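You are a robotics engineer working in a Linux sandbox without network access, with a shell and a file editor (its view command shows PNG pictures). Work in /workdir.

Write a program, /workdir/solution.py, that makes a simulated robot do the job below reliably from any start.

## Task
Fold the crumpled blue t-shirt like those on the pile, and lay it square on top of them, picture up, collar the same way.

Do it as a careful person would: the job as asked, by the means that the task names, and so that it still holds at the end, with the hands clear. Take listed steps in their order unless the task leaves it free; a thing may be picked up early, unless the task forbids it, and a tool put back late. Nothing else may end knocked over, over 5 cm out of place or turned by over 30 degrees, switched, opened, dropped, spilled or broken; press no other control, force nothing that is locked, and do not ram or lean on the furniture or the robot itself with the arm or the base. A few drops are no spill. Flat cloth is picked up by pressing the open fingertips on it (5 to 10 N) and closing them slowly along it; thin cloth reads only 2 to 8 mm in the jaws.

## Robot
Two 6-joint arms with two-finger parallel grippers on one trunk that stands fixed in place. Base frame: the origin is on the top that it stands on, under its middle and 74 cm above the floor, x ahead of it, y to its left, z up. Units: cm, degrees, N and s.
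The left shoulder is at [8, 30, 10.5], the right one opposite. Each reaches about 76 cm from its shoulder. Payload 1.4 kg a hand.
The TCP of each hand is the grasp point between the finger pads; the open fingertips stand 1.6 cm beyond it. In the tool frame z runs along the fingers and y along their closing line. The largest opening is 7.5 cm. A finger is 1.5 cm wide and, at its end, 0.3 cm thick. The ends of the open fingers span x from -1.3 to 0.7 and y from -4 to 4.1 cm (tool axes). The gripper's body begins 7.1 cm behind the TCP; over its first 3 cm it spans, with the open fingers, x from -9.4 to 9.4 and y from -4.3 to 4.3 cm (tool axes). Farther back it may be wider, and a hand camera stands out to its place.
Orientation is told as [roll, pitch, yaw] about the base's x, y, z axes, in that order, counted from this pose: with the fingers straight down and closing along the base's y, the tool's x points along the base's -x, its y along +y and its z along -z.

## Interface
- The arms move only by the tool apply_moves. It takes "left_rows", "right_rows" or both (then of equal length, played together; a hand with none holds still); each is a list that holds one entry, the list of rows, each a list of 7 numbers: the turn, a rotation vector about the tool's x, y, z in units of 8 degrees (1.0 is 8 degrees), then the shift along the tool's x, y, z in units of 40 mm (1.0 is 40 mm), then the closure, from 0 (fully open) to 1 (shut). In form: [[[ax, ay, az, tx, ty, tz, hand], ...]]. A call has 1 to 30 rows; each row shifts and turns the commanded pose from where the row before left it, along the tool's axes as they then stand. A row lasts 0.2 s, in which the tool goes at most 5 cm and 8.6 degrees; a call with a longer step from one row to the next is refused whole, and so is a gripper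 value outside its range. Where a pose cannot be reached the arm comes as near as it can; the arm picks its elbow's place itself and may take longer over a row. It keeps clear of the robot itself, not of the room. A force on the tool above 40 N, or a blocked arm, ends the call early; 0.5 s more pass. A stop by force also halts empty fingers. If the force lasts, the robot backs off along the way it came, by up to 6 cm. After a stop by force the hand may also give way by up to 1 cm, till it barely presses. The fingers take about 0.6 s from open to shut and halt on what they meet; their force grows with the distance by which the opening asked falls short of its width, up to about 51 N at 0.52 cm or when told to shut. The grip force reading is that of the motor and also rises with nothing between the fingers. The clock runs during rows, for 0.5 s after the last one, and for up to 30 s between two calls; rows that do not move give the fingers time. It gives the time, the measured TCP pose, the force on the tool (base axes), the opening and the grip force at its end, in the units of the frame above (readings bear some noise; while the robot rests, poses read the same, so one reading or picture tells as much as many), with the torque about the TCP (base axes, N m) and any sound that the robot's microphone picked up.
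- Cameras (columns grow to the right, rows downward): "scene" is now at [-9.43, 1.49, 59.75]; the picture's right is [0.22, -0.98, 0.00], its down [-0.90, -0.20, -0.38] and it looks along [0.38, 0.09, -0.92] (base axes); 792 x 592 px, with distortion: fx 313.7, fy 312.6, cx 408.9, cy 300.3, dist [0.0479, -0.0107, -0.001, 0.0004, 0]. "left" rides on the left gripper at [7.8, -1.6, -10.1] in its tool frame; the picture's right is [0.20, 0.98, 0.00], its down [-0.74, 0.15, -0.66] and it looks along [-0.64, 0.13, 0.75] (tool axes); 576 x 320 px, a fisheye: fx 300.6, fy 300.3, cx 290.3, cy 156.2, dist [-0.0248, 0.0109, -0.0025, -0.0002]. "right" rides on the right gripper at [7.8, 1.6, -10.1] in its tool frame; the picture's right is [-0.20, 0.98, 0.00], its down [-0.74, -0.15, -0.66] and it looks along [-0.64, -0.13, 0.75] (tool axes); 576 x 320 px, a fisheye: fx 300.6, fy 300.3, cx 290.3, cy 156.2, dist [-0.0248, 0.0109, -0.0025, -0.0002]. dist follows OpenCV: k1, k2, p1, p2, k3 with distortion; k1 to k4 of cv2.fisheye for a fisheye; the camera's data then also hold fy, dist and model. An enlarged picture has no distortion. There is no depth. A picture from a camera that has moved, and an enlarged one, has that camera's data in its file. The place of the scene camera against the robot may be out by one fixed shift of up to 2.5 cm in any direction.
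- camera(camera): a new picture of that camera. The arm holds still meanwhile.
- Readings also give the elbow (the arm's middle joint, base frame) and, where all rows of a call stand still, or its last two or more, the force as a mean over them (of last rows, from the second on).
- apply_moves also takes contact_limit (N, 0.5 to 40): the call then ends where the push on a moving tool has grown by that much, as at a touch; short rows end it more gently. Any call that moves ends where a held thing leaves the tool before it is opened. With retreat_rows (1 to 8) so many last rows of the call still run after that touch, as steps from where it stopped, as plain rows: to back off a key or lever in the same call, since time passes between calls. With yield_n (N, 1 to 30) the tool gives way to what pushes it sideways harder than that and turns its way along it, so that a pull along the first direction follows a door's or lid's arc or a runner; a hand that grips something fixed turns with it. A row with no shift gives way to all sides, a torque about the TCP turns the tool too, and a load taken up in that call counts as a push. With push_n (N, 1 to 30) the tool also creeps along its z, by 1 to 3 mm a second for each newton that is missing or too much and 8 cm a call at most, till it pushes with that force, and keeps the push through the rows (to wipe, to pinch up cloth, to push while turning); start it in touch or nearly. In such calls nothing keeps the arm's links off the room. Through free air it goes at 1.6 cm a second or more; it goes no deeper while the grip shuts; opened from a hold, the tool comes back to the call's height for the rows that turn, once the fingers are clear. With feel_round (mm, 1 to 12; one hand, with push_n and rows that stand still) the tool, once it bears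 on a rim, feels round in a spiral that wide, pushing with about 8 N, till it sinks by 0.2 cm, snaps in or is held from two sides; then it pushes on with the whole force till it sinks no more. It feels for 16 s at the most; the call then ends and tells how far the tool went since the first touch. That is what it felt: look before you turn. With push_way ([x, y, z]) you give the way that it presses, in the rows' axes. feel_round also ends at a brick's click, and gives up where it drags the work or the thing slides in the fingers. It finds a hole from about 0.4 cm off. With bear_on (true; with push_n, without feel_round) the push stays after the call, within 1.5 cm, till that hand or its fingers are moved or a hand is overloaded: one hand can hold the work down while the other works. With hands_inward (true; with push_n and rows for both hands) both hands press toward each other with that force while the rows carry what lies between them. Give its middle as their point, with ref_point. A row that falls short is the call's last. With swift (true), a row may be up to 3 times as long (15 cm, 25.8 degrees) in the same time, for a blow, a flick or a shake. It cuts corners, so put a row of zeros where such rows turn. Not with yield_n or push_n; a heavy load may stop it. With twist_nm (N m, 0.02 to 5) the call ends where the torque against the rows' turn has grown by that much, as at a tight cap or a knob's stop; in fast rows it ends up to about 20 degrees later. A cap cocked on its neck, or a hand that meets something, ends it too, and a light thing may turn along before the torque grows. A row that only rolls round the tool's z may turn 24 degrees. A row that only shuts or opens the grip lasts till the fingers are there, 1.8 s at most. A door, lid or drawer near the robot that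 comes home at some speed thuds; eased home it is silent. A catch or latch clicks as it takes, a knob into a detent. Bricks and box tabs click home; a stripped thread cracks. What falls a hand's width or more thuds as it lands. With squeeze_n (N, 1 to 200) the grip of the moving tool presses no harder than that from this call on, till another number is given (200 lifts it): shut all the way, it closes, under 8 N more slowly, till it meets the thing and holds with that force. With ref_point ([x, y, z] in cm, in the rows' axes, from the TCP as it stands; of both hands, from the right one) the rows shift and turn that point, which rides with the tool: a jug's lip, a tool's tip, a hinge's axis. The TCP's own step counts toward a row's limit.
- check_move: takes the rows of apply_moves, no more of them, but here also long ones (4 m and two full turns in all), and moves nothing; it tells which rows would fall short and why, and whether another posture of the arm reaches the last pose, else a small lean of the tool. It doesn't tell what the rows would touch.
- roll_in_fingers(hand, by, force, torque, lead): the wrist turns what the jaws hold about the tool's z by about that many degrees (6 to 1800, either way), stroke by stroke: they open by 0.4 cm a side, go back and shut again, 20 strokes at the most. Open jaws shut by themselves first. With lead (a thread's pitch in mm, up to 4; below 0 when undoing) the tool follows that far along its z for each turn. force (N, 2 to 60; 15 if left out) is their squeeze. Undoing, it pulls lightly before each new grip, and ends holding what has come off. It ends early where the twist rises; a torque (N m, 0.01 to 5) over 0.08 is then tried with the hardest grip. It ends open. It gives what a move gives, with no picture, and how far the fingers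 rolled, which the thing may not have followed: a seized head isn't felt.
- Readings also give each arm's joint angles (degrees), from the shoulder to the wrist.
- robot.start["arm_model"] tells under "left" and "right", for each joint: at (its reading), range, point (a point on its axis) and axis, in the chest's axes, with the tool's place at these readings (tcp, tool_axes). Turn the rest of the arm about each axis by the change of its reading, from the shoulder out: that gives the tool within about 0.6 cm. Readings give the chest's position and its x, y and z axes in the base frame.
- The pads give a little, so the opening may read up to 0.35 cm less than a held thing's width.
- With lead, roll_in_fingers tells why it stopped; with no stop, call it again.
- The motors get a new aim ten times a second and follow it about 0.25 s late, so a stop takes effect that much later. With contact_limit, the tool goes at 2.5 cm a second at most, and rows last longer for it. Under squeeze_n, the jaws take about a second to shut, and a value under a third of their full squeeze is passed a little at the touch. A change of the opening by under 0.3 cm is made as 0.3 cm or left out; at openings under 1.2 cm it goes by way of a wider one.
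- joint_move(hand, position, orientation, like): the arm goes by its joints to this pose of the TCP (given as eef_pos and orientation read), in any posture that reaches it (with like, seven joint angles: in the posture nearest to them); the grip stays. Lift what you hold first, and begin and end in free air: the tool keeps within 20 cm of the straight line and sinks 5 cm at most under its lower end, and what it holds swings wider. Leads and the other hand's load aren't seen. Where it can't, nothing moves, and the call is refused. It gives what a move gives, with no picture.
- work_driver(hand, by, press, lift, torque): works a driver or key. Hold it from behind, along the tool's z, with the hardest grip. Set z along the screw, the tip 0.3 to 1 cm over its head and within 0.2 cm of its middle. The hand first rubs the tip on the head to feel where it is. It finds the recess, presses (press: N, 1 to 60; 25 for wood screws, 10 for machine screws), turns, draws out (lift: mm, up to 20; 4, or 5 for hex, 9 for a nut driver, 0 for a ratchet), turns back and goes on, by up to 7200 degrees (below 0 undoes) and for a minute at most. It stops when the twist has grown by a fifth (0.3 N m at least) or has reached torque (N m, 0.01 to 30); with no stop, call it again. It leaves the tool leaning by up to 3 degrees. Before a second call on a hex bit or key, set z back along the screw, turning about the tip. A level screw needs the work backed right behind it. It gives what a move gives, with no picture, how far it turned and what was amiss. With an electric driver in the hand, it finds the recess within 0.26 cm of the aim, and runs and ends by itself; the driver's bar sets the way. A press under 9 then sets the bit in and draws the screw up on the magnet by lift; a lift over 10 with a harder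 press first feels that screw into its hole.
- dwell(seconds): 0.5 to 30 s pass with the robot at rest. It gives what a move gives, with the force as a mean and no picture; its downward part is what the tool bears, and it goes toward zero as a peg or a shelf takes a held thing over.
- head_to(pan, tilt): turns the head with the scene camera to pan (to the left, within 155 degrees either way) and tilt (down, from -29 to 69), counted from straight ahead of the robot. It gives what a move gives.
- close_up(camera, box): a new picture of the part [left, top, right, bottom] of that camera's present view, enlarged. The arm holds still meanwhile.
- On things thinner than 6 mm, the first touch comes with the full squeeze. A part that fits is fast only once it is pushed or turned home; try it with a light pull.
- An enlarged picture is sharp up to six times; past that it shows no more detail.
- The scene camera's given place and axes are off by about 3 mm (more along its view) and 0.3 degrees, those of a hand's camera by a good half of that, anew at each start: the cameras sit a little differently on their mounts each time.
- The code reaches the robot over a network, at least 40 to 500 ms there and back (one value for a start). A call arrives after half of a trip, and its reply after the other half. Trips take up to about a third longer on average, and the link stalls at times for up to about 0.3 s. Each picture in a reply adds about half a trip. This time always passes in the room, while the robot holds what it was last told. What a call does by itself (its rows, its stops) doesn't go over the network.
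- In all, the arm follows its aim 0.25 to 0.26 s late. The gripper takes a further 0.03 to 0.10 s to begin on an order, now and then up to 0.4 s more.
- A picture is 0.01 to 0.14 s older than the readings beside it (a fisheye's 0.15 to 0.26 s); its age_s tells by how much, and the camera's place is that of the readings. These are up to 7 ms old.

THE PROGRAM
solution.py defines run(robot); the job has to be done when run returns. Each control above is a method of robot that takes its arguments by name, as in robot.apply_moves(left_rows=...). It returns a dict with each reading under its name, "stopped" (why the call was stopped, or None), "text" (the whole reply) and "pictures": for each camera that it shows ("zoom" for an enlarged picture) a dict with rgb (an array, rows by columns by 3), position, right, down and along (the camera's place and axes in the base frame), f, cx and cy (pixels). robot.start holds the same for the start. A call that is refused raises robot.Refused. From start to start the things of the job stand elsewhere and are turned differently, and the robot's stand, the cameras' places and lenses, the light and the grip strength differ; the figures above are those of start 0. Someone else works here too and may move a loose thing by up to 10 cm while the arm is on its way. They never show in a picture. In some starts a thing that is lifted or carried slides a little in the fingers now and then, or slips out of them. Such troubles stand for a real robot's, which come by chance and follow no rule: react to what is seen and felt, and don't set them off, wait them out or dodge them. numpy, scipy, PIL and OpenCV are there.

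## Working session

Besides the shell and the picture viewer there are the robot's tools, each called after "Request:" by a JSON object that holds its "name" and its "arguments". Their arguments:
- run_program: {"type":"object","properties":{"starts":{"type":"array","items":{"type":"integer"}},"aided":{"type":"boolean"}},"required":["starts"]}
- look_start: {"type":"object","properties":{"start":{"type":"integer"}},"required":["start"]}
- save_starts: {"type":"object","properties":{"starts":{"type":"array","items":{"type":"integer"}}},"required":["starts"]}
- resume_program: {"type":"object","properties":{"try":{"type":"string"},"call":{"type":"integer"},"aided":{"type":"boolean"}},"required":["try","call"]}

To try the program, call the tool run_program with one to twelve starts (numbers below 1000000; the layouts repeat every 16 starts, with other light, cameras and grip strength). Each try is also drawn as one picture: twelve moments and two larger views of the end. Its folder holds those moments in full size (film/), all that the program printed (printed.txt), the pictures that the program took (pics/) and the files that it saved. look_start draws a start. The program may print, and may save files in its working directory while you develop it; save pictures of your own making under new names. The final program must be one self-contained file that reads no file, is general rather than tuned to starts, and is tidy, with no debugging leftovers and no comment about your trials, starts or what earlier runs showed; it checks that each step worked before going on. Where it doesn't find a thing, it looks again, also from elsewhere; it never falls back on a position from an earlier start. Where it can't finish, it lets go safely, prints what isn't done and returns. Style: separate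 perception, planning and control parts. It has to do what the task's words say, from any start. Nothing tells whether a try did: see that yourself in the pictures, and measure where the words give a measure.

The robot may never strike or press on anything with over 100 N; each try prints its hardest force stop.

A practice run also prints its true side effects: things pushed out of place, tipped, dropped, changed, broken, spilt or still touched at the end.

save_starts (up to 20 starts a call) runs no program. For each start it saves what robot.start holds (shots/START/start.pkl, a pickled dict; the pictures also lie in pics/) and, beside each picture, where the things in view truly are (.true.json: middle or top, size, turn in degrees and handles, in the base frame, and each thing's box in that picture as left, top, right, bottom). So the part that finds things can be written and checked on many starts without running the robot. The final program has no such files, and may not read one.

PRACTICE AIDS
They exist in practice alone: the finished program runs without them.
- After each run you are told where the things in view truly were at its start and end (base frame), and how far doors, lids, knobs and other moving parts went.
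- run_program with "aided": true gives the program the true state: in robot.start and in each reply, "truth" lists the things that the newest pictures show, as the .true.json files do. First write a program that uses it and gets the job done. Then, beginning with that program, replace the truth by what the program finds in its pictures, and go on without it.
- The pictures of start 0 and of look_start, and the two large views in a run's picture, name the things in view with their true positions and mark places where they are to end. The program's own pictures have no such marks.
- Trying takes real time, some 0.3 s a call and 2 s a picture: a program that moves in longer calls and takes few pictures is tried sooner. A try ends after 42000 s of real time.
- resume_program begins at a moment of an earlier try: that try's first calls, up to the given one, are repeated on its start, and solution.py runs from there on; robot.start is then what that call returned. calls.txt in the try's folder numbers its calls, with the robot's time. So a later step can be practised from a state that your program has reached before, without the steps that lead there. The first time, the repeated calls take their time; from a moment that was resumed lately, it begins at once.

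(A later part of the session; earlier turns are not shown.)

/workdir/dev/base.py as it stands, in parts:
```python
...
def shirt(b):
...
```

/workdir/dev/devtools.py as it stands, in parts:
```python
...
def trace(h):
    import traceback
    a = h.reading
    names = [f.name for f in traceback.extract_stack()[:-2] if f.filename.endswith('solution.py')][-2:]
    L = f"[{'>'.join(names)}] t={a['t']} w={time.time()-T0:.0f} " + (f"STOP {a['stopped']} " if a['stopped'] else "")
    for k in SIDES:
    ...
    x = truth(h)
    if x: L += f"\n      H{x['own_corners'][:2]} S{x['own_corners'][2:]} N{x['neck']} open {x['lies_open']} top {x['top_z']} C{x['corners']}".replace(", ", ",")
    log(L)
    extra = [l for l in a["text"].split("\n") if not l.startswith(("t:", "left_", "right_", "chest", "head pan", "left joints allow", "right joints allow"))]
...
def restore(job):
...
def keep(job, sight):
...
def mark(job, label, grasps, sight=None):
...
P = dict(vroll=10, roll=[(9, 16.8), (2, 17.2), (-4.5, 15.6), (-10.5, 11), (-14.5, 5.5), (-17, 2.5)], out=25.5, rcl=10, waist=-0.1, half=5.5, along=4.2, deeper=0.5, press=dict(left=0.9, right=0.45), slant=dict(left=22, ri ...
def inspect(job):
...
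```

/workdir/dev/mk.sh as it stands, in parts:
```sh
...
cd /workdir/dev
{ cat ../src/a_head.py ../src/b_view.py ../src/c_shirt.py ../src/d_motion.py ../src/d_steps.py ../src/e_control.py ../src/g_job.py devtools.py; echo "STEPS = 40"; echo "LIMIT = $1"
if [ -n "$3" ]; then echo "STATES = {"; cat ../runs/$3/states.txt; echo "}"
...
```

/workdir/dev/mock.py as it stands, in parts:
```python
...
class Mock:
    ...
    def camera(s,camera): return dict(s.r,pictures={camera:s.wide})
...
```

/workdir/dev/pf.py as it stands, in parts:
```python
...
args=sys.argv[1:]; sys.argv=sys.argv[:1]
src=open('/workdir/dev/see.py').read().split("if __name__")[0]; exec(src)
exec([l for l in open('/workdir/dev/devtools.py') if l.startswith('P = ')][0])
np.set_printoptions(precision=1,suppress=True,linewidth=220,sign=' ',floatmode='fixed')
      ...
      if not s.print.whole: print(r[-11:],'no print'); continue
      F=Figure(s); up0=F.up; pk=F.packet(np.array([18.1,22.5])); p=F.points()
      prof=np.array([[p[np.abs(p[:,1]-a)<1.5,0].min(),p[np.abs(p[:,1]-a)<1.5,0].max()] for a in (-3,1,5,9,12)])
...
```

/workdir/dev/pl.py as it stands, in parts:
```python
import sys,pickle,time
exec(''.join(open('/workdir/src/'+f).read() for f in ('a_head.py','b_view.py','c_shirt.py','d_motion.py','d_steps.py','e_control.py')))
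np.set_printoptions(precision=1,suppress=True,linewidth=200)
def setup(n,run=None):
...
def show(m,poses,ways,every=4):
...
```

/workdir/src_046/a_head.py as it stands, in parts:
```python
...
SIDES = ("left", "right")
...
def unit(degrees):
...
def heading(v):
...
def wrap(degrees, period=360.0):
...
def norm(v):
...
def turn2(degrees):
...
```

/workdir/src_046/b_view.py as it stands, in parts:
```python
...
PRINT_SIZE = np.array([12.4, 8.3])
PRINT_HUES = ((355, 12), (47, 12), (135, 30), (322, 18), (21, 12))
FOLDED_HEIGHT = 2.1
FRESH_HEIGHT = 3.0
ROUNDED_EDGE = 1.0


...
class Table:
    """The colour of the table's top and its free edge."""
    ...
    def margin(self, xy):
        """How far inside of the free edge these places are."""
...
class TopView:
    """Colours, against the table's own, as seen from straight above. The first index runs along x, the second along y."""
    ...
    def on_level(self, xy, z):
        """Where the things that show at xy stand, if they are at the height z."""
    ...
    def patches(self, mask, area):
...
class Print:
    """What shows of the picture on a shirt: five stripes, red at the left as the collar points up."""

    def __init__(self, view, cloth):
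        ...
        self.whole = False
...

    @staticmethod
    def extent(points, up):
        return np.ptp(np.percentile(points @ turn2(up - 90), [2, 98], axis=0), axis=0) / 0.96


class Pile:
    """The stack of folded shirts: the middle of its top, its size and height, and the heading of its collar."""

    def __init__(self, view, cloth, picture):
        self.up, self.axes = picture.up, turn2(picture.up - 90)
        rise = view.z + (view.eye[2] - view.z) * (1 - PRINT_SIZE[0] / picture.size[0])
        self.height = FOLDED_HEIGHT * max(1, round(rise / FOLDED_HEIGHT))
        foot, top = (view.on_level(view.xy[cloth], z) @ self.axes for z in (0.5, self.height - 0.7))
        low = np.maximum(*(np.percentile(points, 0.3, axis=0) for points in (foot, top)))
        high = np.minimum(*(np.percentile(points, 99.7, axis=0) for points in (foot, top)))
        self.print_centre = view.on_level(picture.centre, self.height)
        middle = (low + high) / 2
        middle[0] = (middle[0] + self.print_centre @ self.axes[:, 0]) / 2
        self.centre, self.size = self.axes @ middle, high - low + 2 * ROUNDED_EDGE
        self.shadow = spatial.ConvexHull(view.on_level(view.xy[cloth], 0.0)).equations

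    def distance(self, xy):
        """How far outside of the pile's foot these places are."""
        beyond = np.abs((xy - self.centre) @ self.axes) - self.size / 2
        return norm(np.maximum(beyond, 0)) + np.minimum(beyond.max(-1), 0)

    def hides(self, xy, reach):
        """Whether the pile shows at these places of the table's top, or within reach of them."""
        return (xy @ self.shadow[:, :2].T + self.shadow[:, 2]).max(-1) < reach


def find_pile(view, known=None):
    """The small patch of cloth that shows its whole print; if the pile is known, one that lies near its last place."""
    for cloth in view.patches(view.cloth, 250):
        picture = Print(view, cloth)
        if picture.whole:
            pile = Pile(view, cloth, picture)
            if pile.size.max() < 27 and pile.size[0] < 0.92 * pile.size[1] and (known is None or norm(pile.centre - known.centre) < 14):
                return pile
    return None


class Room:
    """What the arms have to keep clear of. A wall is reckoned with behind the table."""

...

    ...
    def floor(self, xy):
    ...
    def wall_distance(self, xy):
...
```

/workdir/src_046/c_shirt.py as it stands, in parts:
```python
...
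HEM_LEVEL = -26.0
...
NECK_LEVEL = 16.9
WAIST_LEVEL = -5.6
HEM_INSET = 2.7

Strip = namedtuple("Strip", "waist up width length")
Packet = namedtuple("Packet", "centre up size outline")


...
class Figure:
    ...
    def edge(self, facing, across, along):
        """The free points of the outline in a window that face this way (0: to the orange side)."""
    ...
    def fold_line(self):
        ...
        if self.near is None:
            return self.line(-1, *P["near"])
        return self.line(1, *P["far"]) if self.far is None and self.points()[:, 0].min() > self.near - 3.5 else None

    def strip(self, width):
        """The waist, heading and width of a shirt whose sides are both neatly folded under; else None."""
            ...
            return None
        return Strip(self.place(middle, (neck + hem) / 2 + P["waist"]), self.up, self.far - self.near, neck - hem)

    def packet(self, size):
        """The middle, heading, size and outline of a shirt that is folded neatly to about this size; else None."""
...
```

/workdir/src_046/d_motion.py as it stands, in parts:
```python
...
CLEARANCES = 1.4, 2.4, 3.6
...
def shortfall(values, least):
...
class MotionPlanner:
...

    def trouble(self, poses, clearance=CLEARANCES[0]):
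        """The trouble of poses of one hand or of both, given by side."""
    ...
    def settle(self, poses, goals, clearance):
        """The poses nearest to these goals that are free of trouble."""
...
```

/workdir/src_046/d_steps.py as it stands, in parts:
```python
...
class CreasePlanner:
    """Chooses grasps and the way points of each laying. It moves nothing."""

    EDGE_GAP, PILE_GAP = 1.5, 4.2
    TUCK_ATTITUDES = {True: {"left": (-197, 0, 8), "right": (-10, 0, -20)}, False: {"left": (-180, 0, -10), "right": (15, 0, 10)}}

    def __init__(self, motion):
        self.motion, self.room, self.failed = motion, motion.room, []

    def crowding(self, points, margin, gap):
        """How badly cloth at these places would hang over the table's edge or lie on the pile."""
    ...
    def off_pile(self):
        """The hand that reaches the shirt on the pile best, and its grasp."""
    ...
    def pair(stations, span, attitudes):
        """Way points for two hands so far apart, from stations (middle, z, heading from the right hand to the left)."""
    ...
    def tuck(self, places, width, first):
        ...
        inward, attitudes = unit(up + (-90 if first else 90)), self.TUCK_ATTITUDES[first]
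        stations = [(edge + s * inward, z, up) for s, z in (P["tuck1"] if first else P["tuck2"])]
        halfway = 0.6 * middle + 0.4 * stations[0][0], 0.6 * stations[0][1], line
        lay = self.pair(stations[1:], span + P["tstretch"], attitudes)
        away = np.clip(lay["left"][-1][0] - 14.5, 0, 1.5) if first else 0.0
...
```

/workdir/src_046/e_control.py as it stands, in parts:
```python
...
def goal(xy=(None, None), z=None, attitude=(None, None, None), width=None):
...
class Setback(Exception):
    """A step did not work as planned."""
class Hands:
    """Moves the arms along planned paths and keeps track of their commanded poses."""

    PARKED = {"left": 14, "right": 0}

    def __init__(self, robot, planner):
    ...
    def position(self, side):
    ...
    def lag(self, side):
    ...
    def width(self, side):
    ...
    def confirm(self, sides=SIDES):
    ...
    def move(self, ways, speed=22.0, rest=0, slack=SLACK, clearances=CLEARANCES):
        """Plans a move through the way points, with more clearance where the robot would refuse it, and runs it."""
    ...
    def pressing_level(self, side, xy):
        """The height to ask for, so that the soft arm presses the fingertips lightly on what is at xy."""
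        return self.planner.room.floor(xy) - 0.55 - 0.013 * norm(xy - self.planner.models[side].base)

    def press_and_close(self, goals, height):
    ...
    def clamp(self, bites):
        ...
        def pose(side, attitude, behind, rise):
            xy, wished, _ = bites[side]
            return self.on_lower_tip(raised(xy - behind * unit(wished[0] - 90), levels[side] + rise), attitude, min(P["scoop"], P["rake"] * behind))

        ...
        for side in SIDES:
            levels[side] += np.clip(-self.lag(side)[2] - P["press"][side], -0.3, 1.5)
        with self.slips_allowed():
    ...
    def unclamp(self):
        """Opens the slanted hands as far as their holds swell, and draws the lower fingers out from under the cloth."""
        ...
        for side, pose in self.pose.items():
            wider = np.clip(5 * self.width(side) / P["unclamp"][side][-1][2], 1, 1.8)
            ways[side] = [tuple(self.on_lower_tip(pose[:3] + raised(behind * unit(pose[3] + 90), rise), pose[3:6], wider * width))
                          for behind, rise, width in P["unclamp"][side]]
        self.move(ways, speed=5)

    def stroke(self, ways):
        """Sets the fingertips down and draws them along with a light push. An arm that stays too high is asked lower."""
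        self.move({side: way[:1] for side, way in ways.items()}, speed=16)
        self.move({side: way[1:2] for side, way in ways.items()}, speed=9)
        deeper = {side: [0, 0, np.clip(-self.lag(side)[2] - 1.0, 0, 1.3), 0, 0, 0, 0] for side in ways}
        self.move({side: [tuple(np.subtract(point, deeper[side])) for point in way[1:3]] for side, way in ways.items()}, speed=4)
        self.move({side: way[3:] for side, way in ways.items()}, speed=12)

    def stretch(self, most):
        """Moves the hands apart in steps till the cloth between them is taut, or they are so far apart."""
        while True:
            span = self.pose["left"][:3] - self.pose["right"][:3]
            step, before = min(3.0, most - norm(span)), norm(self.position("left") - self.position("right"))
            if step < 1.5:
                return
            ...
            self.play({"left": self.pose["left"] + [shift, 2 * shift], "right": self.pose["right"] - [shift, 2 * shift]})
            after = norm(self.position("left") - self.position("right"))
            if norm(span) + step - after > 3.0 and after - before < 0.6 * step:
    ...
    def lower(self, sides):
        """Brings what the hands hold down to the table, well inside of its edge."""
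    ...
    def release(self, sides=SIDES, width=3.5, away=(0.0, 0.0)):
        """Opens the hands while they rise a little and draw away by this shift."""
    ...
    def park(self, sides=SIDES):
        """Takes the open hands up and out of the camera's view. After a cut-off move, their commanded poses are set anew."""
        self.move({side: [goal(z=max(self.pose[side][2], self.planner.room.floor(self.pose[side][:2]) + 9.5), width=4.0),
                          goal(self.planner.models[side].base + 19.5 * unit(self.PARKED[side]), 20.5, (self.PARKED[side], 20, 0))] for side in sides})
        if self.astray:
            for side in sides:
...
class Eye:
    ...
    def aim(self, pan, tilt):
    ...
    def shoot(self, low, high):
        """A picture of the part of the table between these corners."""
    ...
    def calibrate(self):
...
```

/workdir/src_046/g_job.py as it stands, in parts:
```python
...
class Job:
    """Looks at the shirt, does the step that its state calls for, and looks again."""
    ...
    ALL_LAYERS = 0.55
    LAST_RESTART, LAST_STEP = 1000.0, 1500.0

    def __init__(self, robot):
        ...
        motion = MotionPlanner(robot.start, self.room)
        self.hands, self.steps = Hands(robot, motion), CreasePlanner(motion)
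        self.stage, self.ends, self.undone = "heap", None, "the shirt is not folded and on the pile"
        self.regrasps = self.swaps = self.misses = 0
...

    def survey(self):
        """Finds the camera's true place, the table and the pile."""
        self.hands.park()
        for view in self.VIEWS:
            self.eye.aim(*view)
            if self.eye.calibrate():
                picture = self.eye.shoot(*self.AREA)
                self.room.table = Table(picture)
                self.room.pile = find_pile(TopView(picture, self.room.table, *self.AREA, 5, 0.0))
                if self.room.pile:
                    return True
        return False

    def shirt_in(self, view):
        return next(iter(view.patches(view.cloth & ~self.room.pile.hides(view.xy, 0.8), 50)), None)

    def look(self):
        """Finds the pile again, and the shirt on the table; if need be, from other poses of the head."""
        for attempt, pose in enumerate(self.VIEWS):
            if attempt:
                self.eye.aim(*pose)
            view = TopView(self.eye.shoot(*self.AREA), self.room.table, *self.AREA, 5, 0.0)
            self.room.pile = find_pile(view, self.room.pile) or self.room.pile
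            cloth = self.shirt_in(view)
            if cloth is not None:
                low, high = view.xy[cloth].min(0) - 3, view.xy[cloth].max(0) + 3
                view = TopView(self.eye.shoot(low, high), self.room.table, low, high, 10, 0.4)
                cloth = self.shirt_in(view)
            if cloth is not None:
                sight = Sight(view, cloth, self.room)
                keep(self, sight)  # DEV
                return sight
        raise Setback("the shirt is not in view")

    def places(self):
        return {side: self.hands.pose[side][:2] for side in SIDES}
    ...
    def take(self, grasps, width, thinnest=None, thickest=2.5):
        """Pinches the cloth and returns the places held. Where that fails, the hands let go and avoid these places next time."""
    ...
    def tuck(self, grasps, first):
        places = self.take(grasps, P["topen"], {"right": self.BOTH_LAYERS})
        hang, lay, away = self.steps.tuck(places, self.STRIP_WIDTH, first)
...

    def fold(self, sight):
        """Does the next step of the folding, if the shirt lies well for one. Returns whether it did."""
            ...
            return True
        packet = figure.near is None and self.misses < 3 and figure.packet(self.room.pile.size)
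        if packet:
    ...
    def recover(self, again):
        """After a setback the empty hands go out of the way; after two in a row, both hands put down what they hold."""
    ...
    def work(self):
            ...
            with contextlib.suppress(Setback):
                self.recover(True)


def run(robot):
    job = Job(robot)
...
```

```bash
cd /workdir && cat dev/ed.py && cat > /tmp/e1.py <<'EOF'
import sys; sys.path.insert(0,'/workdir/dev')
import re
def rd(f): return open('/workdir/src/'+f).read()
def wr(f,s): open('/workdir/src/'+f,'w').write(s)
def sub(f,a,b):
    s=rd(f); assert s.count(a)==1,(f,a,s.count(a)); wr(f,s.replace(a,b))
def between(f,a,b,new):
    s=rd(f); i=s.index(a); j=s.index(b,i) if b else len(s); wr(f,s[:i]+new+s[j:])

# ---- pile
sub('b_view.py','''FOLDED_HEIGHT = 2.1
FRESH_HEIGHT = 3.0
ROUNDED_EDGE = 1.0
''','''FOLDED_SIZE = np.array([18.9, 22.9])
FOLDED_HEIGHT = 2.1
ROUNDED_EDGE = 1.3
''')
between('b_view.py','class Pile:','class Room:','''class Pile:
    """The stack of folded shirts: the middle of its top, its height, and the heading of its collar.

    Its height is the one at which its outline best fits the size of a folded shirt."""

    def __init__(self, view, cloth, picture):
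        self.up, self.axes, fits = picture.up, turn2(picture.up - 90), []
        for height in FOLDED_HEIGHT * np.arange(1, 7):
            foot, top = (np.percentile(view.on_level(view.xy[cloth], z) @ self.axes, [0.3, 99.7], axis=0) for z in (0.5, height - 0.7))
            low, high = np.maximum(foot[0], top[0]), np.minimum(foot[1], top[1])
            fits.append((norm(high - low + 2 * ROUNDED_EDGE - FOLDED_SIZE), height, *(low + high) / 2))
        self.misfit, self.height, across, along = min(fits)
        self.print_centre = view.on_level(picture.centre, self.height)
        self.centre = self.axes @ [(across + self.print_centre @ self.axes[:, 0]) / 2, along]
        self.shadow = spatial.ConvexHull(view.on_level(view.xy[cloth], 0.0)).equations

    def distance(self, xy):
        """How far outside of the pile's foot these places are."""
        beyond = np.abs((xy - self.centre) @ self.axes) - FOLDED_SIZE / 2
        return norm(np.maximum(beyond, 0)) + np.minimum(beyond.max(-1), 0)

    def hides(self, xy, reach):
        """Whether the pile shows at these places of the table's top, or within reach of them."""
        return (xy @ self.shadow[:, :2].T + self.shadow[:, 2]).max(-1) < reach


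def find_pile(view, known=None):
    """The highest patch of cloth that shows its whole print and has the size of a folded shirt; near its last place, if that is known."""
    prints = [(cloth, Print(view, cloth)) for cloth in view.patches(view.cloth, 250)]
    piles = [Pile(view, cloth, picture) for cloth, picture in prints if picture.whole]
    piles = [pile for pile in piles if (pile.misfit < 1.5 and norm(pile.centre - known.centre) < 14 if known else pile.misfit < 3.5)]
    return max(piles, key=lambda pile: pile.height, default=None)


''')

# ---- shirt
sub('c_shirt.py','''self.line(-1, *P["near"])''','self.line(-1, 6.9, 7.4)')
sub('c_shirt.py','''self.line(1, *P["far"])''','self.line(1, 7.3, 8.0)')
sub('c_shirt.py','''(neck + hem) / 2 + P["waist"])''','(neck + hem) / 2 - 0.1)')
between('c_shirt.py','    def packet(self, size):',None,'''    def packet(self):
        """The middle, heading, size and outline of a shirt that is neatly folded to the size of those on the pile; else None."""
        near, far = (self.edge(facing, across, (WAIST_LEVEL + 1, 11)) for facing, across in ((180, (-12.5, -5)), (0, (5, 13))))
        fold = self.edge(-90, (-6, 6), (WAIST_LEVEL - 4, WAIST_LEVEL + 4))
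        if min(len(near), len(far), len(fold)) < 30:
            return None
        askew = np.arctan(np.mean([np.polyfit(side[:, 1], side[:, 0], 1)[0] for side in (near, far)]))
        self.up -= np.degrees(askew)
        near, far, fold = (points @ turn2(np.degrees(askew)).T for points in (near, far, fold))
        points = self.points()
        low, high = np.array([np.median(near[:, 0]), np.median(fold[:, 1])]), np.array([np.median(far[:, 0]), points[:, 1].max()])
        sticking_out = np.r_[low - points.min(0), points.max(0) - high].max()
        log("   packet", low, high, sticking_out, np.ptp(points[:, 0]), self.up)  # DEV
        high[0] -= PARALLAX
        if np.abs(high - low - FOLDED_SIZE).max() > 2.5 or sticking_out > 2.5 or np.ptp(points[:, 0]) - PARALLAX > FOLDED_SIZE[0] + 3:
            return None
        return Packet(self.place(*(low + high) / 2), self.up, high - low, points - (low + high) / 2)


class Stacked:
    """The shirt on the pile: where its print lies against that of the pile, and how far any cloth stands out beyond the pile."""

    def __init__(self, view, pile):
        cloth = min(view.patches(view.cloth, 100), key=lambda patch: norm(view.xy[patch] - pile.centre).min(), default=view.cloth)
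        self.print = Print(view, cloth)
        levels = np.linspace(0, view.z + 1, 9)
        self.overhang = np.min([pile.distance(view.on_level(view.xy[cloth], z)) for z in levels], 0).max(initial=0)
        if self.print.whole:
            self.turn = wrap(self.print.up - pile.up)
            self.offset = (self.print.centre - pile.print_centre) @ pile.axes

    def fault(self, margin):
        """What is amiss, in words, if the shirt is to lie within this share of the limits; None if it lies well."""
        if not self.print.whole:
            return "its picture does not show whole"
        if abs(self.turn) > 9 * margin:
            return "it lies askew"
        if max(self.overhang, *np.abs(self.offset)) > 2.5 * margin:
            return "it is not flush with the pile's edges"
        if np.abs(self.print.size - PRINT_SIZE).max() > 1.4 * margin:
            return "its top is not smooth"
        return None
''')
sub('c_shirt.py','''HEM_INSET = 2.7
''','''HEM_INSET = 2.7

# By so much the height of a folded shirt makes its far side look farther out.
PARALLAX = 1.5
''')

# ---- planner
sub('d_steps.py','''    EDGE_GAP, PILE_GAP = 1.5, 4.2
''','''    EDGE_GAP, PILE_GAP = 1.5, 3.9
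''')
sub('d_steps.py','''False: {"left": (-180, 0, -10), "right": (15, 0, 10)}}
''','''False: {"left": (-180, 0, -10), "right": (15, 0, 10)}}
    TUCK_PATHS = {True: ((30.5, 33), (25.5, 21.5), (9, 4.5), (4.5, 2.0), (0.5, 1.2)), False: ((14, 15.5), (6.5, 4.6), (3, 2.0), (-1.0, 1.2))}
    WAIST_ATTITUDES = {"left": (0, -10, 0), "right": (0, 42, 0)}
    HALVING_PATH = (9, 16.8), (2, 17.2), (-4.5, 15.6), (-10.5, 11), (-14.5, 5.5), (-17, 2.5)
    TAUT = 0.8
''')
sub('d_steps.py','(P["tuck1"] if first else P["tuck2"])','self.TUCK_PATHS[first]')
sub('d_steps.py','span + P["tstretch"]','span + self.TAUT')
between('d_steps.py','''    @staticmethod
    def waist_grasps''',None,'''    def waist_grasps(self, strip):
        """Both hands' grasps on the line along which a strip is folded in half."""
        across = (strip.width / 2 - 2.2) * unit(strip.up - 90)
        places = {"left": strip.waist + across, "right": strip.waist - across}
        return {side: (places[side], np.add(self.WAIST_ATTITUDES[side], [strip.up - 90, 0, 0])) for side in SIDES}

    def halve(self, strip):
        """Lifts a strip by its waist and rolls it over its hem, which stays on the table, till the lower half lies underneath.

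        The packet comes to lie so far out that a slanted hand fits between it and the robot, but still on the table."""
        path, out, up = np.multiply(self.HALVING_PATH, strip.length / 41.6), unit(strip.up - 90), unit(strip.up)
        middle, shifts = strip.waist + np.clip(25.5 - strip.waist[0], 0, 3.5) * out, np.arange(0, 4.1, 0.25)
        corners = middle + strip.width / 2 * out + (shifts[:, None] + path[-1, 0] - 1.5) * up
        middle = middle + shifts[np.argmin(shortfall(self.room.table.margin(corners), 0.5) + 0.05 * shifts)] * up
        way = self.pair([(middle + s * up, z, strip.up - 90) for s, z in path], strip.width - 4.4 + self.TAUT, self.WAIST_ATTITUDES)
        return {side: way[side][:1] for side in SIDES}, {side: way[side][1:] for side in SIDES}


class StackPlanner:
    """Plans how a folded packet gets onto the pile, and how the pile is slid within reach. It moves nothing."""

    HANDY_PLACE = np.array([46.0, 20.0]), 130.0
    LAYING_SHIFT = np.array([1.2, 0.5])

    def __init__(self, motion):
        self.motion, self.room = motion, motion.room

    @staticmethod
    def clamp_attitude(side, up, slant):
        """A hand at one side of a packet, closing across it, with the fingers slanted toward its middle."""
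        return (up - 180, 15, -slant) if side == "left" else (up, 10, -slant)

    def station(self, centre, up, place, z, slants):
        """Both hands' goals at this place (across, along) on either side of a packet."""
        return {side: goal(centre + turn2(up - 90) @ [sign * place[0], place[1]], z, self.clamp_attitude(side, up, slant))
                for side, sign, slant in zip(SIDES, (1, -1), slants)}

    @staticmethod
    def bite(packet, misses):
        """Where the fingertips are to hold all layers of a packet, from its middle: at its sides, short of the hem and the shoulders."""
        length = packet.size[1]
        along = min(length - 2.5, NECK_LEVEL - HEM_LEVEL - length) - 4.2 - length / 2
        return np.array([min(5.0, packet.size[0] / 2 - 3.2), along]) - misses * np.array([0.6, 1.5])

    def clamps(self, packet, bite):
        """For each hand: where its fingertips are to meet, its attitude, and how far behind that place the bare table begins."""
        beside = packet.outline[np.abs(packet.outline[:, 1] - bite[1]) < 2, 0]
        return {side: (packet.centre + turn2(packet.up - 90) @ [sign * bite[0], bite[1]], self.clamp_attitude(side, packet.up, slant),
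                       np.clip((sign * beside).max() + gap - bite[0], 5.8, 8.5))
                for side, sign, slant, gap in (("left", 1, 22, 0.8), ("right", -1, 28, 1.6))}

    def stack(self, packet, bite):
        """Lifts a packet by its open end, and lays it on the pile from the fold on."""
        pile, drop, hold = self.room.pile, packet.size[1] / 2 + bite[1], bite + [1.45, 0]
        centre, up = pile.centre + pile.axes @ self.LAYING_SHIFT, packet.up + wrap(pile.up - packet.up)
        lift = [self.station(packet.centre, packet.up, hold + [0, s], z, slants) for s, z, slants in ((-3, 10, (15, 45)), (-8, drop + 5.5, (5, 45)))]
        carry, *lay = [self.station(centre, up, hold + [0, s], pile.height + z, slants) for s, z, slants in (
            (3.5 - drop, drop + 2, (-10, 55)), (5 - drop, drop - 2, (0, 50)), (-3.5, 5.5, (8, 48)), (0, 1.5, (20, 45)))]
        return [{side: [stop[side] for stop in part] for side in SIDES} for part in (lift, [carry], lay)]

    def strokes(self):
        """Way points (over, down, out) at which the shut fingers smooth the top of the pile toward its sides, collar first."""
        pile = self.room.pile
        attitudes = {"left": (wrap(pile.up - 178), 28, 5), "right": (pile.up + 2, 12, -45)}
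        return [{side: [goal(pile.centre + pile.axes @ [sign * across, along], pile.height + z, attitudes[side], 0.0)
                        for across, z in ((4.0, 8.0), (4.0, 0.3), (6.3, 0.3))] for side, sign in zip(SIDES, (1, -1))}
                for along in (2.0, -3.0, -7.5)]

    def pile_is_handy(self):
        """Whether the pile leaves room for the folding, and the hands can lay a packet on it without bending far."""
        pile = self.room.pile
        wished = {side: np.r_[point[:6], 1] for side, point in self.station(pile.centre, pile.up, (6.5, 4.0), pile.height + 1.5, (20, 45)).items()}
        settled = self.motion.settle(wished, wished, CLEARANCES[0])
        bend = max(norm(settled[side] - wished[side]) for side in SIDES)
        log("   handy", self.motion.trouble(settled), bend)  # DEV
        return norm(pile.centre - (24, 0)) > 25 and self.motion.trouble(settled) < 3 and bend < 35

    def slide(self, centre, up):
        """Squeezes the lowest shirt of the pile between the shut hands, slides it toward this place, and lets go.

        Also gives the pile's length between the hands."""
        pile = self.room.pile
        quarters = round(wrap(heading(pile.centre) + 90 - pile.up) / 90)
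        line, turn, length = pile.up + 90 * quarters, np.clip(wrap(up - pile.up), -50, 50), FOLDED_SIZE[1 - quarters % 2]

        def ends(share, gap, rise):
            facing, goals = wrap(line + share * turn - 90), {}
            for side, sign, tilt in (("left", 1, 8), ("right", -1, 22)):
                xy = pile.centre + share * (centre - pile.centre) + turn2(facing) @ [-4.5, sign * (length / 2 + gap)]
                goals[side] = goal(xy, self.motion.sag(side, xy) + rise, (facing - sign * 25, 40, -sign * tilt), 0.0)
            return goals

        parts = ([ends(0, 3.5, 11), ends(0, 3.5, 1)], [ends(0, -2.5, 1)], [ends(share, -2.5, 1) for share in np.linspace(0.2, 1, 5)],
                 [ends(1, 3.5, 1.5), ends(1, 4.5, 11)])
        return *({side: [stop[side] for stop in part] for side in SIDES} for part in parts), length
''')
sub('d_motion.py','''    def trouble(self, poses, clearance=CLEARANCES[0]):''','''    def sag(self, side, xy):
        """How far below a top the fingertips must be asked to be, so that the soft arm presses them lightly on it at xy."""
        return -0.55 - 0.013 * norm(xy - self.models[side].base)

    def trouble(self, poses, clearance=CLEARANCES[0]):''')
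EOF
python3 /tmp/e1.py && cat > /tmp/p1.py <<'EOF'
def log(*a): print(*a)
exec(open('/workdir/dev/pl.py').read())
def place(m,c,up):
    p=m.room.pile; p.centre=np.array(c,float); p.up=up; p.axes=turn2(up-90); p.height=4.2
for n,run,c,up in ((0,'046_start64',(42.7,21.7),136),(1,'046_start65',(46.2,25.2),136),(8,'046_start72',(53.3,32.3),136),(8,'046_start72',(54.3,33.3),139),(13,'041_start61',(70.5,-14.9),91),(13,'041_start61',(46,20),130),(13,'041_start61',(48,18),125)):
    m,_=setup(n,f'/workdir/runs/{run}/look01.pkl'); S=StackPlanner(m); place(m,c,up); print(c,S.pile_is_handy())
def parked(m): return {s:np.r_[m.models[s].base+19.5*unit(a),20.5,a,20,0,0.5] for s,a in (('left',14),('right',0))}
for (c,up),(c2,up2) in ((((70.5,-14.9),91),((46,20),130)),(((46,20),130),((70.5,-14.9),91))):
    place(m,c,up); *parts,L=S.slide(np.array(c2,float),up2); poses=parked(m); pile=m.room.pile
    for i,w in enumerate(parts):
        print('part',i); m.room.pile=pile if i==0 else None
        poses=show(m,poses,w,5)
    m.room.pile=pile
EOF
python3 /tmp/p1.py
```

```text
def sub(f,a,b,n=1):
    p='/workdir/'+(f if '/' in f else 'src/'+f); s=open(p).read(); assert s.count(a)>=1,(f,a); open(p,'w').write(s.replace(a,b) if n==0 else s.replace(a,b,n))
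def redef(f,name,new,indent='    '):
    import re
    p='/workdir/'+(f if '/' in f else 'src/'+f); s=open(p).read()
    m=re.search(r'^(%s@staticmethod\n)?%sdef %s\(.*?(?=^\n*(%s(def |@)|class |def |# ==)|\Z)'%(indent,indent,name,indent),s,re.S|re.M); assert m,name
    open(p,'w').write(s[:m.start()]+(new.strip('\n')+'\n' if new.strip() else '')+(s[m.end():] if new.strip() else s[m.end():].lstrip('\n')))
   handy 0.0 0.0
(42.7, 21.7) True
   handy 3.9444624845837476e-05 5.202446800043051
(46.2, 25.2) True
   handy 0.004828560082699422 25.830903143866106
(53.3, 32.3) True
   handy 0.01765087270404434 25.47280510443248
(54.3, 33.3) True
   handy 97.67001216164508 109.58948033052826
(70.5, -14.9) False
   handy 0.001147165120367431 4.453142209717589
(46, 20) True
   handy 0.00014599506547570223 11.451960105288878
(48, 18) True
part 0
   0 [25.4 34.3 20.4 13.9 20.7  2.2] [ 26.  -30.   20.4   0.3  20.2   0.3] 27.0
   5 [36.4 25.  17.4  3.3 25.6 -2.2] [ 36.9 -30.   17.5   7.3  25.6   6.2] 0.0
   10 [49.5 13.8 13.9 -8.9 32.1 -4.8] [ 50.1 -30.   14.   15.7  32.1  13.3] 0.0
   15 [ 62.7   2.6  10.4 -20.7  44.4  -7.9] [ 63.2 -29.9  10.5  22.3  41.8  19.3] 0.0
   20 [ 65.7  -0.   -0.4 -23.7  44.3  -8. ] [ 66.3 -29.9  -0.3  24.8  43.   22. ] 0.0
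max trouble 27.0
part 1
   0 [ 65.8  -3.   -0.4 -21.1  47.4  -9.6] [ 66.2 -26.9  -0.3  25.4  41.8  22.1] 0.0
   1 [ 65.8  -6.   -0.5 -18.   50.3 -12.1] [ 66.2 -23.9  -0.3  26.   41.3  22. ] 0.4
max trouble 0.4
part 2
   0 [ 65.1  -5.3  -0.4 -17.8  49.1 -11.6] [ 65.7 -23.2  -0.3  26.9  41.1  22. ] 0.1
   5 [53.7  6.5 -0.2 -8.2 40.  -8. ] [ 58.9 -10.7  -0.3  41.8  40.   22. ] 0.0
   10 [41.6 19.  -0.   8.2 40.  -8. ] [51.4  4.  -0.3 58.2 40.  22. ] 0.0
   13 [36.8 24.   0.  15.  40.  -8. ] [48.3 10.3 -0.3 65.  40.  22. ] 0.0
max trouble 0.1
part 3
   0 [36.2 24.7  0.1 15.  40.  -8. ] [48.9  9.5 -0.2 65.  40.  22. ] 0.0
   5 [32.4 29.3  9.2 15.  40.  -8. ] [52.7  5.   8.8 62.5 44.2 20.5] 0.0
   6 [32.3 29.3 10.1 15.  40.  -8. ] [52.8  4.9  9.7 62.2 44.8 20.3] 0.0
max trouble 0.0
part 0
   0 [25.  34.7 20.4 14.4 20.7  2.1] [ 25.7 -29.7  20.4   0.5  20.1   0.2] 34.3
   5 [26.9 33.2 18.  14.7 28.4 10.5] [ 32.  -21.3  17.9  15.8  24.9   5.4] 0.0
   10 [29.9 30.9 14.1 15.9 33.7 -0.8] [42.  -8.  13.8 40.2 32.4 13.6] 0.0
   15 [32.9 28.6 10.2 15.  39.9 -7.9] [52.   5.4  9.8 62.5 44.4 20.2] 0.0
   19 [32.9 28.6  0.1 15.  40.  -8. ] [52.2  5.7 -0.3 64.3 41.7 22. ] 0.0
max trouble 34.3
part 1
   0 [34.9 26.3  0.1 15.  40.  -8. ] [50.2  8.  -0.3 64.7 40.9 22. ] 0.0
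   1 [36.8 24.   0.  15.  40.  -8. ] [48.3 10.3 -0.3 65.  40.  22. ] 0.0
max trouble 0.0
part 2
   0 [37.5 23.2  0.  14.  40.  -8. ] [48.8  9.3 -0.3 64.  40.  22. ] 0.0
   5 [48.9 11.5 -0.2 -1.7 40.  -8. ] [55.9 -5.  -0.3 48.3 40.  22. ] 0.0
   10 [ 61.   -1.   -0.4 -17.2  42.2  -8. ] [ 63.3 -18.8  -0.3  32.2  40.   22. ] 0.0
   13 [ 65.8  -6.   -0.5 -18.   50.3 -12. ] [ 66.2 -23.9  -0.3  26.   40.   22. ] 0.4
max trouble 0.4
part 3
   0 [ 65.8  -5.1  -0.4 -18.9  49.4 -11.5] [ 66.2 -24.9  -0.3  25.8  40.2  21.9] 0.1
   5 [ 65.7   0.9   8.7 -22.9  49.3  -8.7] [ 66.3 -30.8   8.7  22.1  46.3  20. ] 0.0
   6 [ 65.7   1.    9.6 -22.8  50.   -8.8] [ 66.3 -30.9   9.7  21.6  46.8  19.8] 0.0
max trouble 0.1
```

```bash
cd /workdir && grep -E "^\[park>move" runs/041_start61/log.txt | head -5 | cut -c1-200; grep -c "audit" runs/041_start61/log.txt; grep audit runs/041_start61/log.txt | head -30 | tr '\n' ';'; cat dev/m3.py
```

```text
[park>move] t=2.5 w=2 | l [25.2 35.  20.5] e[ 0.3  0.3 -0. ] a[14 20  0] F0.1 w4.0 | r [ 25.9 -29.8  20.6] e[0.4 0.2 0.1] a[ 0 20  0] F1.0 w4.0 
[park>move] t=48.4 w=1033 | l [24.8 34.6 20.3] e[-0.1 -0.1 -0.2] a[24 28 20] F0.0 w3.82 | r [ 25.5 -29.7  20.3] e[-0.   0.3 -0.2] a[ 0 20  0] F-3.1 w4.04 
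[park>move] t=79.1 w=1549 | l [24.9 34.5 20.3] e[-0.  -0.2 -0.2] a[24 28 20] F-0.4 w4.06 | r [ 25.1 -30.   20.1] e[-0.4 -0.  -0.4] a[ 0 20  0] F-2.0 w3.98 
[park>move] t=102.4 w=1890 | l [15.5 20.4  3. ] e[ 0.   0.3 -1. ] a[-113  -17   -1] F0.3 w3.64 | r [ 15.5 -17.1   3.8] e[-0.  -0.1 -0.1] a[ 59 -13 -19] F0.6 w3.68 
[park>move] t=103.4 w=1891 | l [15.4 20.6  7.8] e[-0.1  0.6 -1.1] a[-102  -15   -6] F-1.7 w3.96 | r [ 15.5 -17.4   7.2] e[-0.  -0.4 -1.6] a[ 57 -12 -21] F-0.8 w3.98 
8
   audit trouble 45.2 at row 0 of 12;   audit trouble 45.2 at row 5 of 21;   audit trouble 45.3 at row 18 of 23;   audit trouble 31.8 at row 0 of 20;   audit trouble 1.1 at row 27 of 28;   audit trouble 0.9 at row 0 of 31;   audit trouble 1.2 at row 30 of 31;   audit trouble 1.0 at row 0 of 30;import sys,os,runpy,pickle,numpy as np,glob,time
sys.path.insert(0,'/workdir/dev'); import mock
os.makedirs('/tmp/mock',exist_ok=True); os.chdir('/tmp/mock'); os.system('rm -f *')
g=runpy.run_path('/workdir/solution.py'); n=int(sys.argv[1])
class M(mock.Mock):
    def close_up(s,camera,box):
        return dict(s.r,pictures={'zoom':s.pics.pop(0)})
    def apply_moves(s,**k):
        r=super().apply_moves(**k)
        for q in ('left','right'):
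            if getattr(s,'thick',0): r[q+'_gripper_width']=max(r[q+'_gripper_width'],.7)
        return r
r=M(n,[]); r.pics=[]
def L(run,k): return [dict(p[0]) for p in pickle.load(open(f'/workdir/runs/{run}/look{k:02d}.pkl','rb'))['pics']]
looks=[a.split(':') for a in sys.argv[2:]]
r.pics=[L(looks[0][0],1)[0]]+[p for run,ks in looks for k in ks.split(',') for p in L(run,int(k))]
job=g['Job'](r); job.eye.calibrate=lambda:True; g['restore'](job); job.survey()
st=job.stack
def stack(p): r.thick=1; return st(p)
job.stack=stack
try:
    while job.stage!='done' and r.pics: t=time.time(); job.advance(); print('cpu',round(time.time()-t,1))
finally: os.system("grep -v '   H' log.txt | sed 's/ e\\[[^]]*\\]//g; s/ F[-0-9.]*//g; s/array//g' | cut -c1-170")
```

```bash
cd /workdir && sed -n '1,9p' /tmp/e1.py > /tmp/hd.py && cat /tmp/hd.py > /tmp/e2.py && cat >> /tmp/e2.py <<'EOF'

sub('d_steps.py','bend < 35','bend < 45')
# ---- control
sub('e_control.py','''    PARKED = {"left": 14, "right": 0}
''','''    SCOOP, RAKE = 7.0, 2.2
    SCOOP_PRESS = {"left": 0.9, "right": 0.45}
    UNCLAMP_PATHS = {"left": ((0.7, 0, 1.5), (1.6, 0, 3), (3.2, 0.1, 3), (4.5, 0.6, 3), (6.5, 1.0, 3)),
                     "right": ((0, 0.2, 1.5), (0, 0.5, 3), (0.5, 0.7, 3.5), (3.5, 0.8, 3.5), (5.5, 1.5, 3.5))}
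''')
sub('e_control.py','''        return self.planner.room.floor(xy) - 0.55 - 0.013 * norm(xy - self.planner.models[side].base)
''','''        return self.planner.room.floor(xy) + self.planner.sag(side, xy)
''')
sub('e_control.py','''        """The height to ask for, so that the soft arm presses the fingertips lightly on what is at xy."""
''','')
sub('e_control.py','min(P["scoop"], P["rake"] * behind)','min(self.SCOOP, self.RAKE * behind)')
sub('e_control.py','P["press"][side]','self.SCOOP_PRESS[side]')
sub('e_control.py','P["unclamp"][side][-1][2]','self.UNCLAMP_PATHS[side][-1][2]')
sub('e_control.py','in P["unclamp"][side]]','in self.UNCLAMP_PATHS[side]]')
between('e_control.py','    def stroke(self, ways):','    def stretch(self, most):','''    def stroke(self, ways):
        """Sets the fingertips down, draws them along with a light push, and lifts them from where they have got to.

        An arm that stays too high is asked lower."""
        self.move({side: way[:1] for side, way in ways.items()}, speed=16)
        self.move({side: way[1:2] for side, way in ways.items()}, speed=10)
        deeper = {side: [0, 0, np.clip(-self.lag(side)[2] - 1.0, 0, 1.3), 0, 0, 0, 0] for side in ways}
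        self.move({side: [tuple(np.subtract(point, deeper[side])) for point in way[1:]] for side, way in ways.items()}, speed=4)
        self.move({side: [goal(self.position(side), z) for z in (self.position(side)[2], way[0][2] + 1)] for side, way in ways.items()}, speed=12)

    def span(self):
        return norm(self.position("left") - self.position("right"))

''')
sub('e_control.py','norm(self.position("left") - self.position("right"))\n            if step','self.span()\n            if step')
sub('e_control.py','after = norm(self.position("left") - self.position("right"))','after = self.span()')
sub('e_control.py','''        self.move({side: [goal(z=max(self.pose[side][2], self.planner.room.floor(self.pose[side][:2]) + 9.5), width=4.0),
                          goal(self.planner.models[side].base + 19.5 * unit(self.PARKED[side]), 20.5, (self.PARKED[side], 20, 0))] for side in sides})
''','''        self.move({side: [goal(z=max(self.pose[side][2], self.planner.room.floor(self.pose[side][:2]) + 9.5), width=4.0),
                          goal(*self.planner.parked(side))] for side in sides})
''')
sub('d_motion.py','''    def sag(self, side, xy):''','''    def parked(self, side):
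        """The place, height and attitude at which a hand hides little of the table. The left one turns outward, unless the wall is near."""
        base = self.models[side].base
        yaw = 14 if side == "left" and self.room.wall_distance(base + [19.5, 0]) > 18 else 0
        return base + 19.5 * unit(yaw), 20.5, (yaw, 20, 0)

    def sag(self, side, xy):''')

# ---- job
sub('g_job.py','''        self.hands, self.steps = Hands(robot, motion), CreasePlanner(motion)
''','''        self.hands, self.steps, self.stacking = Hands(robot, motion), CreasePlanner(motion), StackPlanner(motion)
''')
between('g_job.py','    def survey(self):','    def shirt_in','''    def survey(self):
        """Finds the camera's true place, the table and the pile. Returns whether it did."""
        self.hands.park()
        for pose in self.VIEWS:
            self.eye.aim(*pose)
            if self.eye.calibrate():
                picture = self.eye.shoot(*self.AREA)
                self.room.table = self.room.table or Table(picture)
                self.room.pile = find_pile(TopView(picture, self.room.table, *self.AREA, 5, 0.0))
                if self.room.pile:
                    log("   pile", self.room.pile.centre, self.room.pile.up, self.room.pile.height, self.room.pile.misfit)  # DEV
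                    return True
        return False

    def slide_pile(self, centre, up):
        """Slides the pile to this place and heading. Returns whether it is then seen there."""
        for _ in range(4):
            approach, squeeze, slide, leave, length = self.stacking.slide(centre, up)
            try:
                self.hands.move(approach, speed=16)
                self.room.pile = None
                self.hands.move(squeeze, speed=5)
                if self.hands.span() < length - 3:
                    raise Setback("the pile is not between the hands")
                self.hands.move(slide, speed=9, rest=2)
                self.hands.move(leave, speed=9)
            except Setback:
                self.hands.part(5.0)
            if not self.survey():
                return False
            if norm(self.room.pile.centre - centre) < 3 and abs(wrap(self.room.pile.up - up)) < 12:
                return True
        return False

''')
sub('g_job.py','P["topen"]','4.6')
between('g_job.py','    def halve(self, strip):','    def fold(self, sight):','''    def halve(self, strip):
        grasps = self.steps.waist_grasps(strip)
        mark(self, "strip", grasps)  # DEV
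        self.take({side: (xy - self.WAIST_CREEP[side], attitude) for side, (xy, attitude) in grasps.items()}, 7.0, dict.fromkeys(SIDES, self.BOTH_LAYERS))
        lift, roll = self.steps.halve(strip)
        self.hands.move(lift, speed=12, slack=(14, 11, 24), clearances=CLEARANCES[1:])
        self.hands.confirm()
        self.hands.move(roll, speed=10, slack=(14, 11, 24), clearances=CLEARANCES[1:])
        self.hands.release(width=3.0)
        self.hands.move({side: [goal(xy - back * unit(strip.up), self.hands.pose[side][2] + rise) for back, rise in ((0.6, 1.8), (4, 3.5))]
                         for side, xy in self.places().items()}, speed=10)
        self.hands.park()

    def clamp(self, packet, bite):
        """Takes the packet by its sides. Where the hands miss some of its layers, they let go again."""
        clamps = self.stacking.clamps(packet, bite)
        mark(self, "packet", clamps)  # DEV
        self.misses += 1
        try:
            self.hands.clamp(clamps)
            if min(self.hands.width(side) for side in SIDES) < self.ALL_LAYERS:
                raise Setback("the fingers missed some layers of the packet")
        except Setback:
            self.hands.unclamp()
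            raise

    def stack(self, packet):
        """Lays the packet on the pile and smooths it."""
        bite = self.stacking.bite(packet, self.misses)
        self.clamp(packet, bite)
        lift, carry, lay = self.stacking.stack(packet, bite)
        self.hands.move(lift, speed=12, rest=2)
        self.hands.confirm()
        self.hands.move(carry, speed=16, rest=3)
        self.hands.confirm()
        self.stage = "stacked"
        self.hands.move(lay, speed=11, rest=2)
        self.hands.unclamp()
        self.hands.move({side: [goal(z=self.room.pile.height + 9)] for side in SIDES}, speed=12)
        for ways in self.stacking.strokes():
            self.hands.stroke(ways)
        self.hands.move({side: [goal(z=self.room.pile.height + 13)] for side in SIDES})
        self.hands.park()

    def review(self):
        """Checks the shirt on the pile. One that does not lie well within the limits is taken off again, while there is time to fold it anew."""
        pile = self.room.pile
        low, high = pile.centre - 22, pile.centre + 22
        self.eye.shoot(*self.AREA)  # DEV
        stacked = Stacked(TopView(self.eye.shoot(low, high), self.room.table, low, high, 10, pile.height + FOLDED_HEIGHT), pile)
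        keep(self, None); mark(self, "review", {}); log("   fault", stacked.fault(0.7), vars(stacked), vars(stacked.print)); inspect(self)  # DEV
        time_used = self.hands.reading["t"] / self.LAST_RESTART
        if time_used < 1 and stacked.fault(0.7 + 0.3 * time_used ** 2):
            side, grasp = self.steps.off_pile()
            mark(self, "off", {side: grasp})  # DEV
            self.take({side: grasp}, 3.5)
            self.stage = "heap"
        else:
            self.stage, fault = "over", stacked.fault(1.0)
            self.undone = [f"the shirt is on the pile, but {fault}"] if fault else []

''')
sub('g_job.py','self.misses < 3 and figure.packet(self.room.pile.size)','self.misses < 2 and figure.packet()')
sub('g_job.py','''"heap", None, "the shirt is not folded and on the pile"''','''"heap", None, ["the shirt is not folded and on the pile"]''')
sub('g_job.py','''    LAST_RESTART, LAST_STEP = 1000.0, 1500.0
''','''    WAIST_CREEP = {"left": (0.0, 0.0), "right": (0.3, 0.2)}
    LAST_RESTART, LAST_STEP = 1100.0, 1700.0
''')
between('g_job.py','def run(robot):',None,'''    def do(self):
        """Does the whole job. A pile that stands badly is slid to a handy place for the while."""
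        if not self.survey():
            return self.undone.append("the pile of folded shirts was not found")
        home = self.room.pile
        if self.stacking.pile_is_handy():
            return self.work()
        if self.slide_pile(*self.stacking.HANDY_PLACE):
            self.work()
        if not (self.survey() and self.slide_pile(home.centre, home.up)):
            self.undone.append("the pile was not seen back in its place")


def run(robot):
    job = Job(robot)
    restore(job)  # DEV
    try:
        job.do()
    except Setback as setback:
        job.undone.append(str(setback))
    print(f"Not done: {'; '.join(job.undone)}." if job.undone else "Done: the shirt lies folded on the pile.")
''')
s=rd('g_job.py'); wr('g_job.py',s.replace('self.recover(True)\n\n\n    def do','self.recover(True)\n\n    def do'))
sub('e_control.py','''    def stretch(self, most):''','''    def part(self, distance):
        """Moves each hand so far away from the other one."""
        way = unit(heading(self.pose["left"] - self.pose["right"]))
        self.move({side: [goal(self.pose[side][:2] + sign * distance * way)] for side, sign in zip(SIDES, (1, -1))}, speed=9)

    def stretch(self, most):''')
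EOF
python3 /tmp/e2.py; grep -n 'P\[' src/*.py; grep -n "FRESH_HEIGHT\|pile.size\|PARKED" src/* dev/*.py | head
```

```text
src/g_job.py:172:        self.take({side: (xy - self.WAIST_CREEP[side], attitude) for side, (xy, attitude) in grasps.items()}, 7.0, dict.fromkeys(SIDES, self.BOTH_LAYERS))
dev/bias.py:12:        d=pickle.load(open(f'{r}/look{k:02d}.pkl','rb')); s,room=sight_of(d); F=Figure(s); pk=F.packet(room.pile.size); t=d['truth']
dev/prof.py:14:        if l=='packet': F.packet(room.pile.size)
dev/st.py:10:      v=TopView(pic,room.table,lo,hi,10,pile.height+FRESH_HEIGHT); S=Stacked(v,pile); t=d['truth']
```

```bash
cd /workdir && cat /tmp/hd.py > /tmp/e3.py && cat >> /tmp/e3.py <<'EOF'
sub('g_job.py','''        self.stage = "stacked"
        self.hands.move(lay, speed=11, rest=2)
''','''        self.hands.move(lay, speed=11, rest=2)
        self.stage = "stacked"
''')
between('g_job.py','    def slide_pile(self','    def shirt_in','''    def slide_once(self, centre, up):
        approach, squeeze, slide, leave, length = self.stacking.slide(centre, up)
        self.hands.move(approach, speed=16)
        self.room.pile = None
        try:
            self.hands.move(squeeze, speed=5)
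            if self.hands.span() < length - 3:
                raise Setback("the pile is not between the hands")
            self.hands.move(slide, speed=9, rest=2)
        except Setback:
            self.hands.part(5.0)
            raise
        self.hands.move(leave, speed=9)

    def slide_pile(self, centre, up):
        """Slides the pile to this place and heading. Returns whether it is then seen there."""
        for tries_left in range(4, -1, -1):
            if not self.survey():
                break
            if norm(self.room.pile.centre - centre) < 3 and abs(wrap(self.room.pile.up - up)) < 12:
                return True
            if tries_left:
                with contextlib.suppress(Setback):
                    self.slide_once(centre, up)
        return False

''')
sub('g_job.py','if not (self.survey() and self.slide_pile(home.centre, home.up)):','if not self.slide_pile(home.centre, home.up):')
EOF
python3 /tmp/e3.py
sed -i 's/F.packet(room.pile.size)/F.packet()/' dev/bias.py dev/prof.py; sed -i 's/F.packet(np.array(\[18.1,22.5\]))/F.packet()/' dev/pf.py; sed -i 's/FRESH_HEIGHT/FOLDED_HEIGHT/' dev/st.py
python3 - <<'EOF'
import re
s=open('/workdir/dev/devtools.py').read()
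s=re.sub(r'^P = dict\(.*$','P = dict(snap=0, inspect=0)',s,flags=re.M)
s=s.replace('''    if x: L += f"\\n      H''','''    t_ = h.reading.get('truth')
    if t_ and P.get("piles"): L += " PILE " + str([(q['centre'], q['yaw']) for q in (t_['things'] if isinstance(t_, dict) else t_) if q['name'].startswith('folded')])
    if x: L += f"\\n      H''')
open('/workdir/dev/devtools.py','w').write(s)
EOF
python3 dev/pf.py '046*' '041*' '040*' | cut -c1-30,95-135 | tr '\n' ';' | sed 's/;/\n/g' | awk '{print $1,$3,$(NF-6),$(NF-5),$(NF-4),$(NF-3)}' | column -c 200; python3 dev/st.py '046*' '041*' | cut -c1-130
cat > dev/x.py <<'EOF'
P["piles"] = 1
def work(self):
    self.eye.shoot(*self.AREA); self.eye.robot.camera(camera="scene")
Job.work = work
EOF
bash dev/mk.sh 275 x.py
```

```text
/046_start64 11 True over 0.5 turn -2.2 off [-2.35 -1.41] size [12.4   8.26] | true c [-1.11 -1.78] corners [[-9.2, 8.8], [-11.2, 
/046_start65 11 True over 0.0 turn 2.8 off [-1.98 -0.97] size [12.33  7.86] | true c [-0.86 -1.2 ] corners [[8.9, 8.2], [-10.2, 8.
/046_start67 9 True over 0.2 turn -1.3 off [-2.01 -1.3 ] size [12.43  7.91] | true c [-0.5  -1.65] corners [[6.9, 8.6], [-9.6, 9.0
/046_start68 11 True over 0.5 turn 0.9 off [-3.68 -0.87] size [11.79  8.34] | true c [-1.35 -1.69] corners [[9.4, 5.7], [-8.0, 11.
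/046_start78 9 True over 1.5 turn -4.0 off [-4.59 -0.3 ] size [12.6  8.1] | true c [-2.77 -1.62] corners [[-8.9, 11.9], [-13.3, -9
/041_start49 12 True over 0.6 turn 5.8 off [ 0.84 -1.73] size [12.54  8.2 ] | true c [-0.05 -2.61] corners [[-7.9, 7.4], [-8.8, -1
/041_start52 9 True over 0.2 turn 2.6 off [ 0.09 -1.82] size [12.78  7.78] | true c [ 0.29 -1.95] corners [[9.2, 7.7], [-8.2, 8.0]
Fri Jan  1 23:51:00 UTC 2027bash: column: command not found
```

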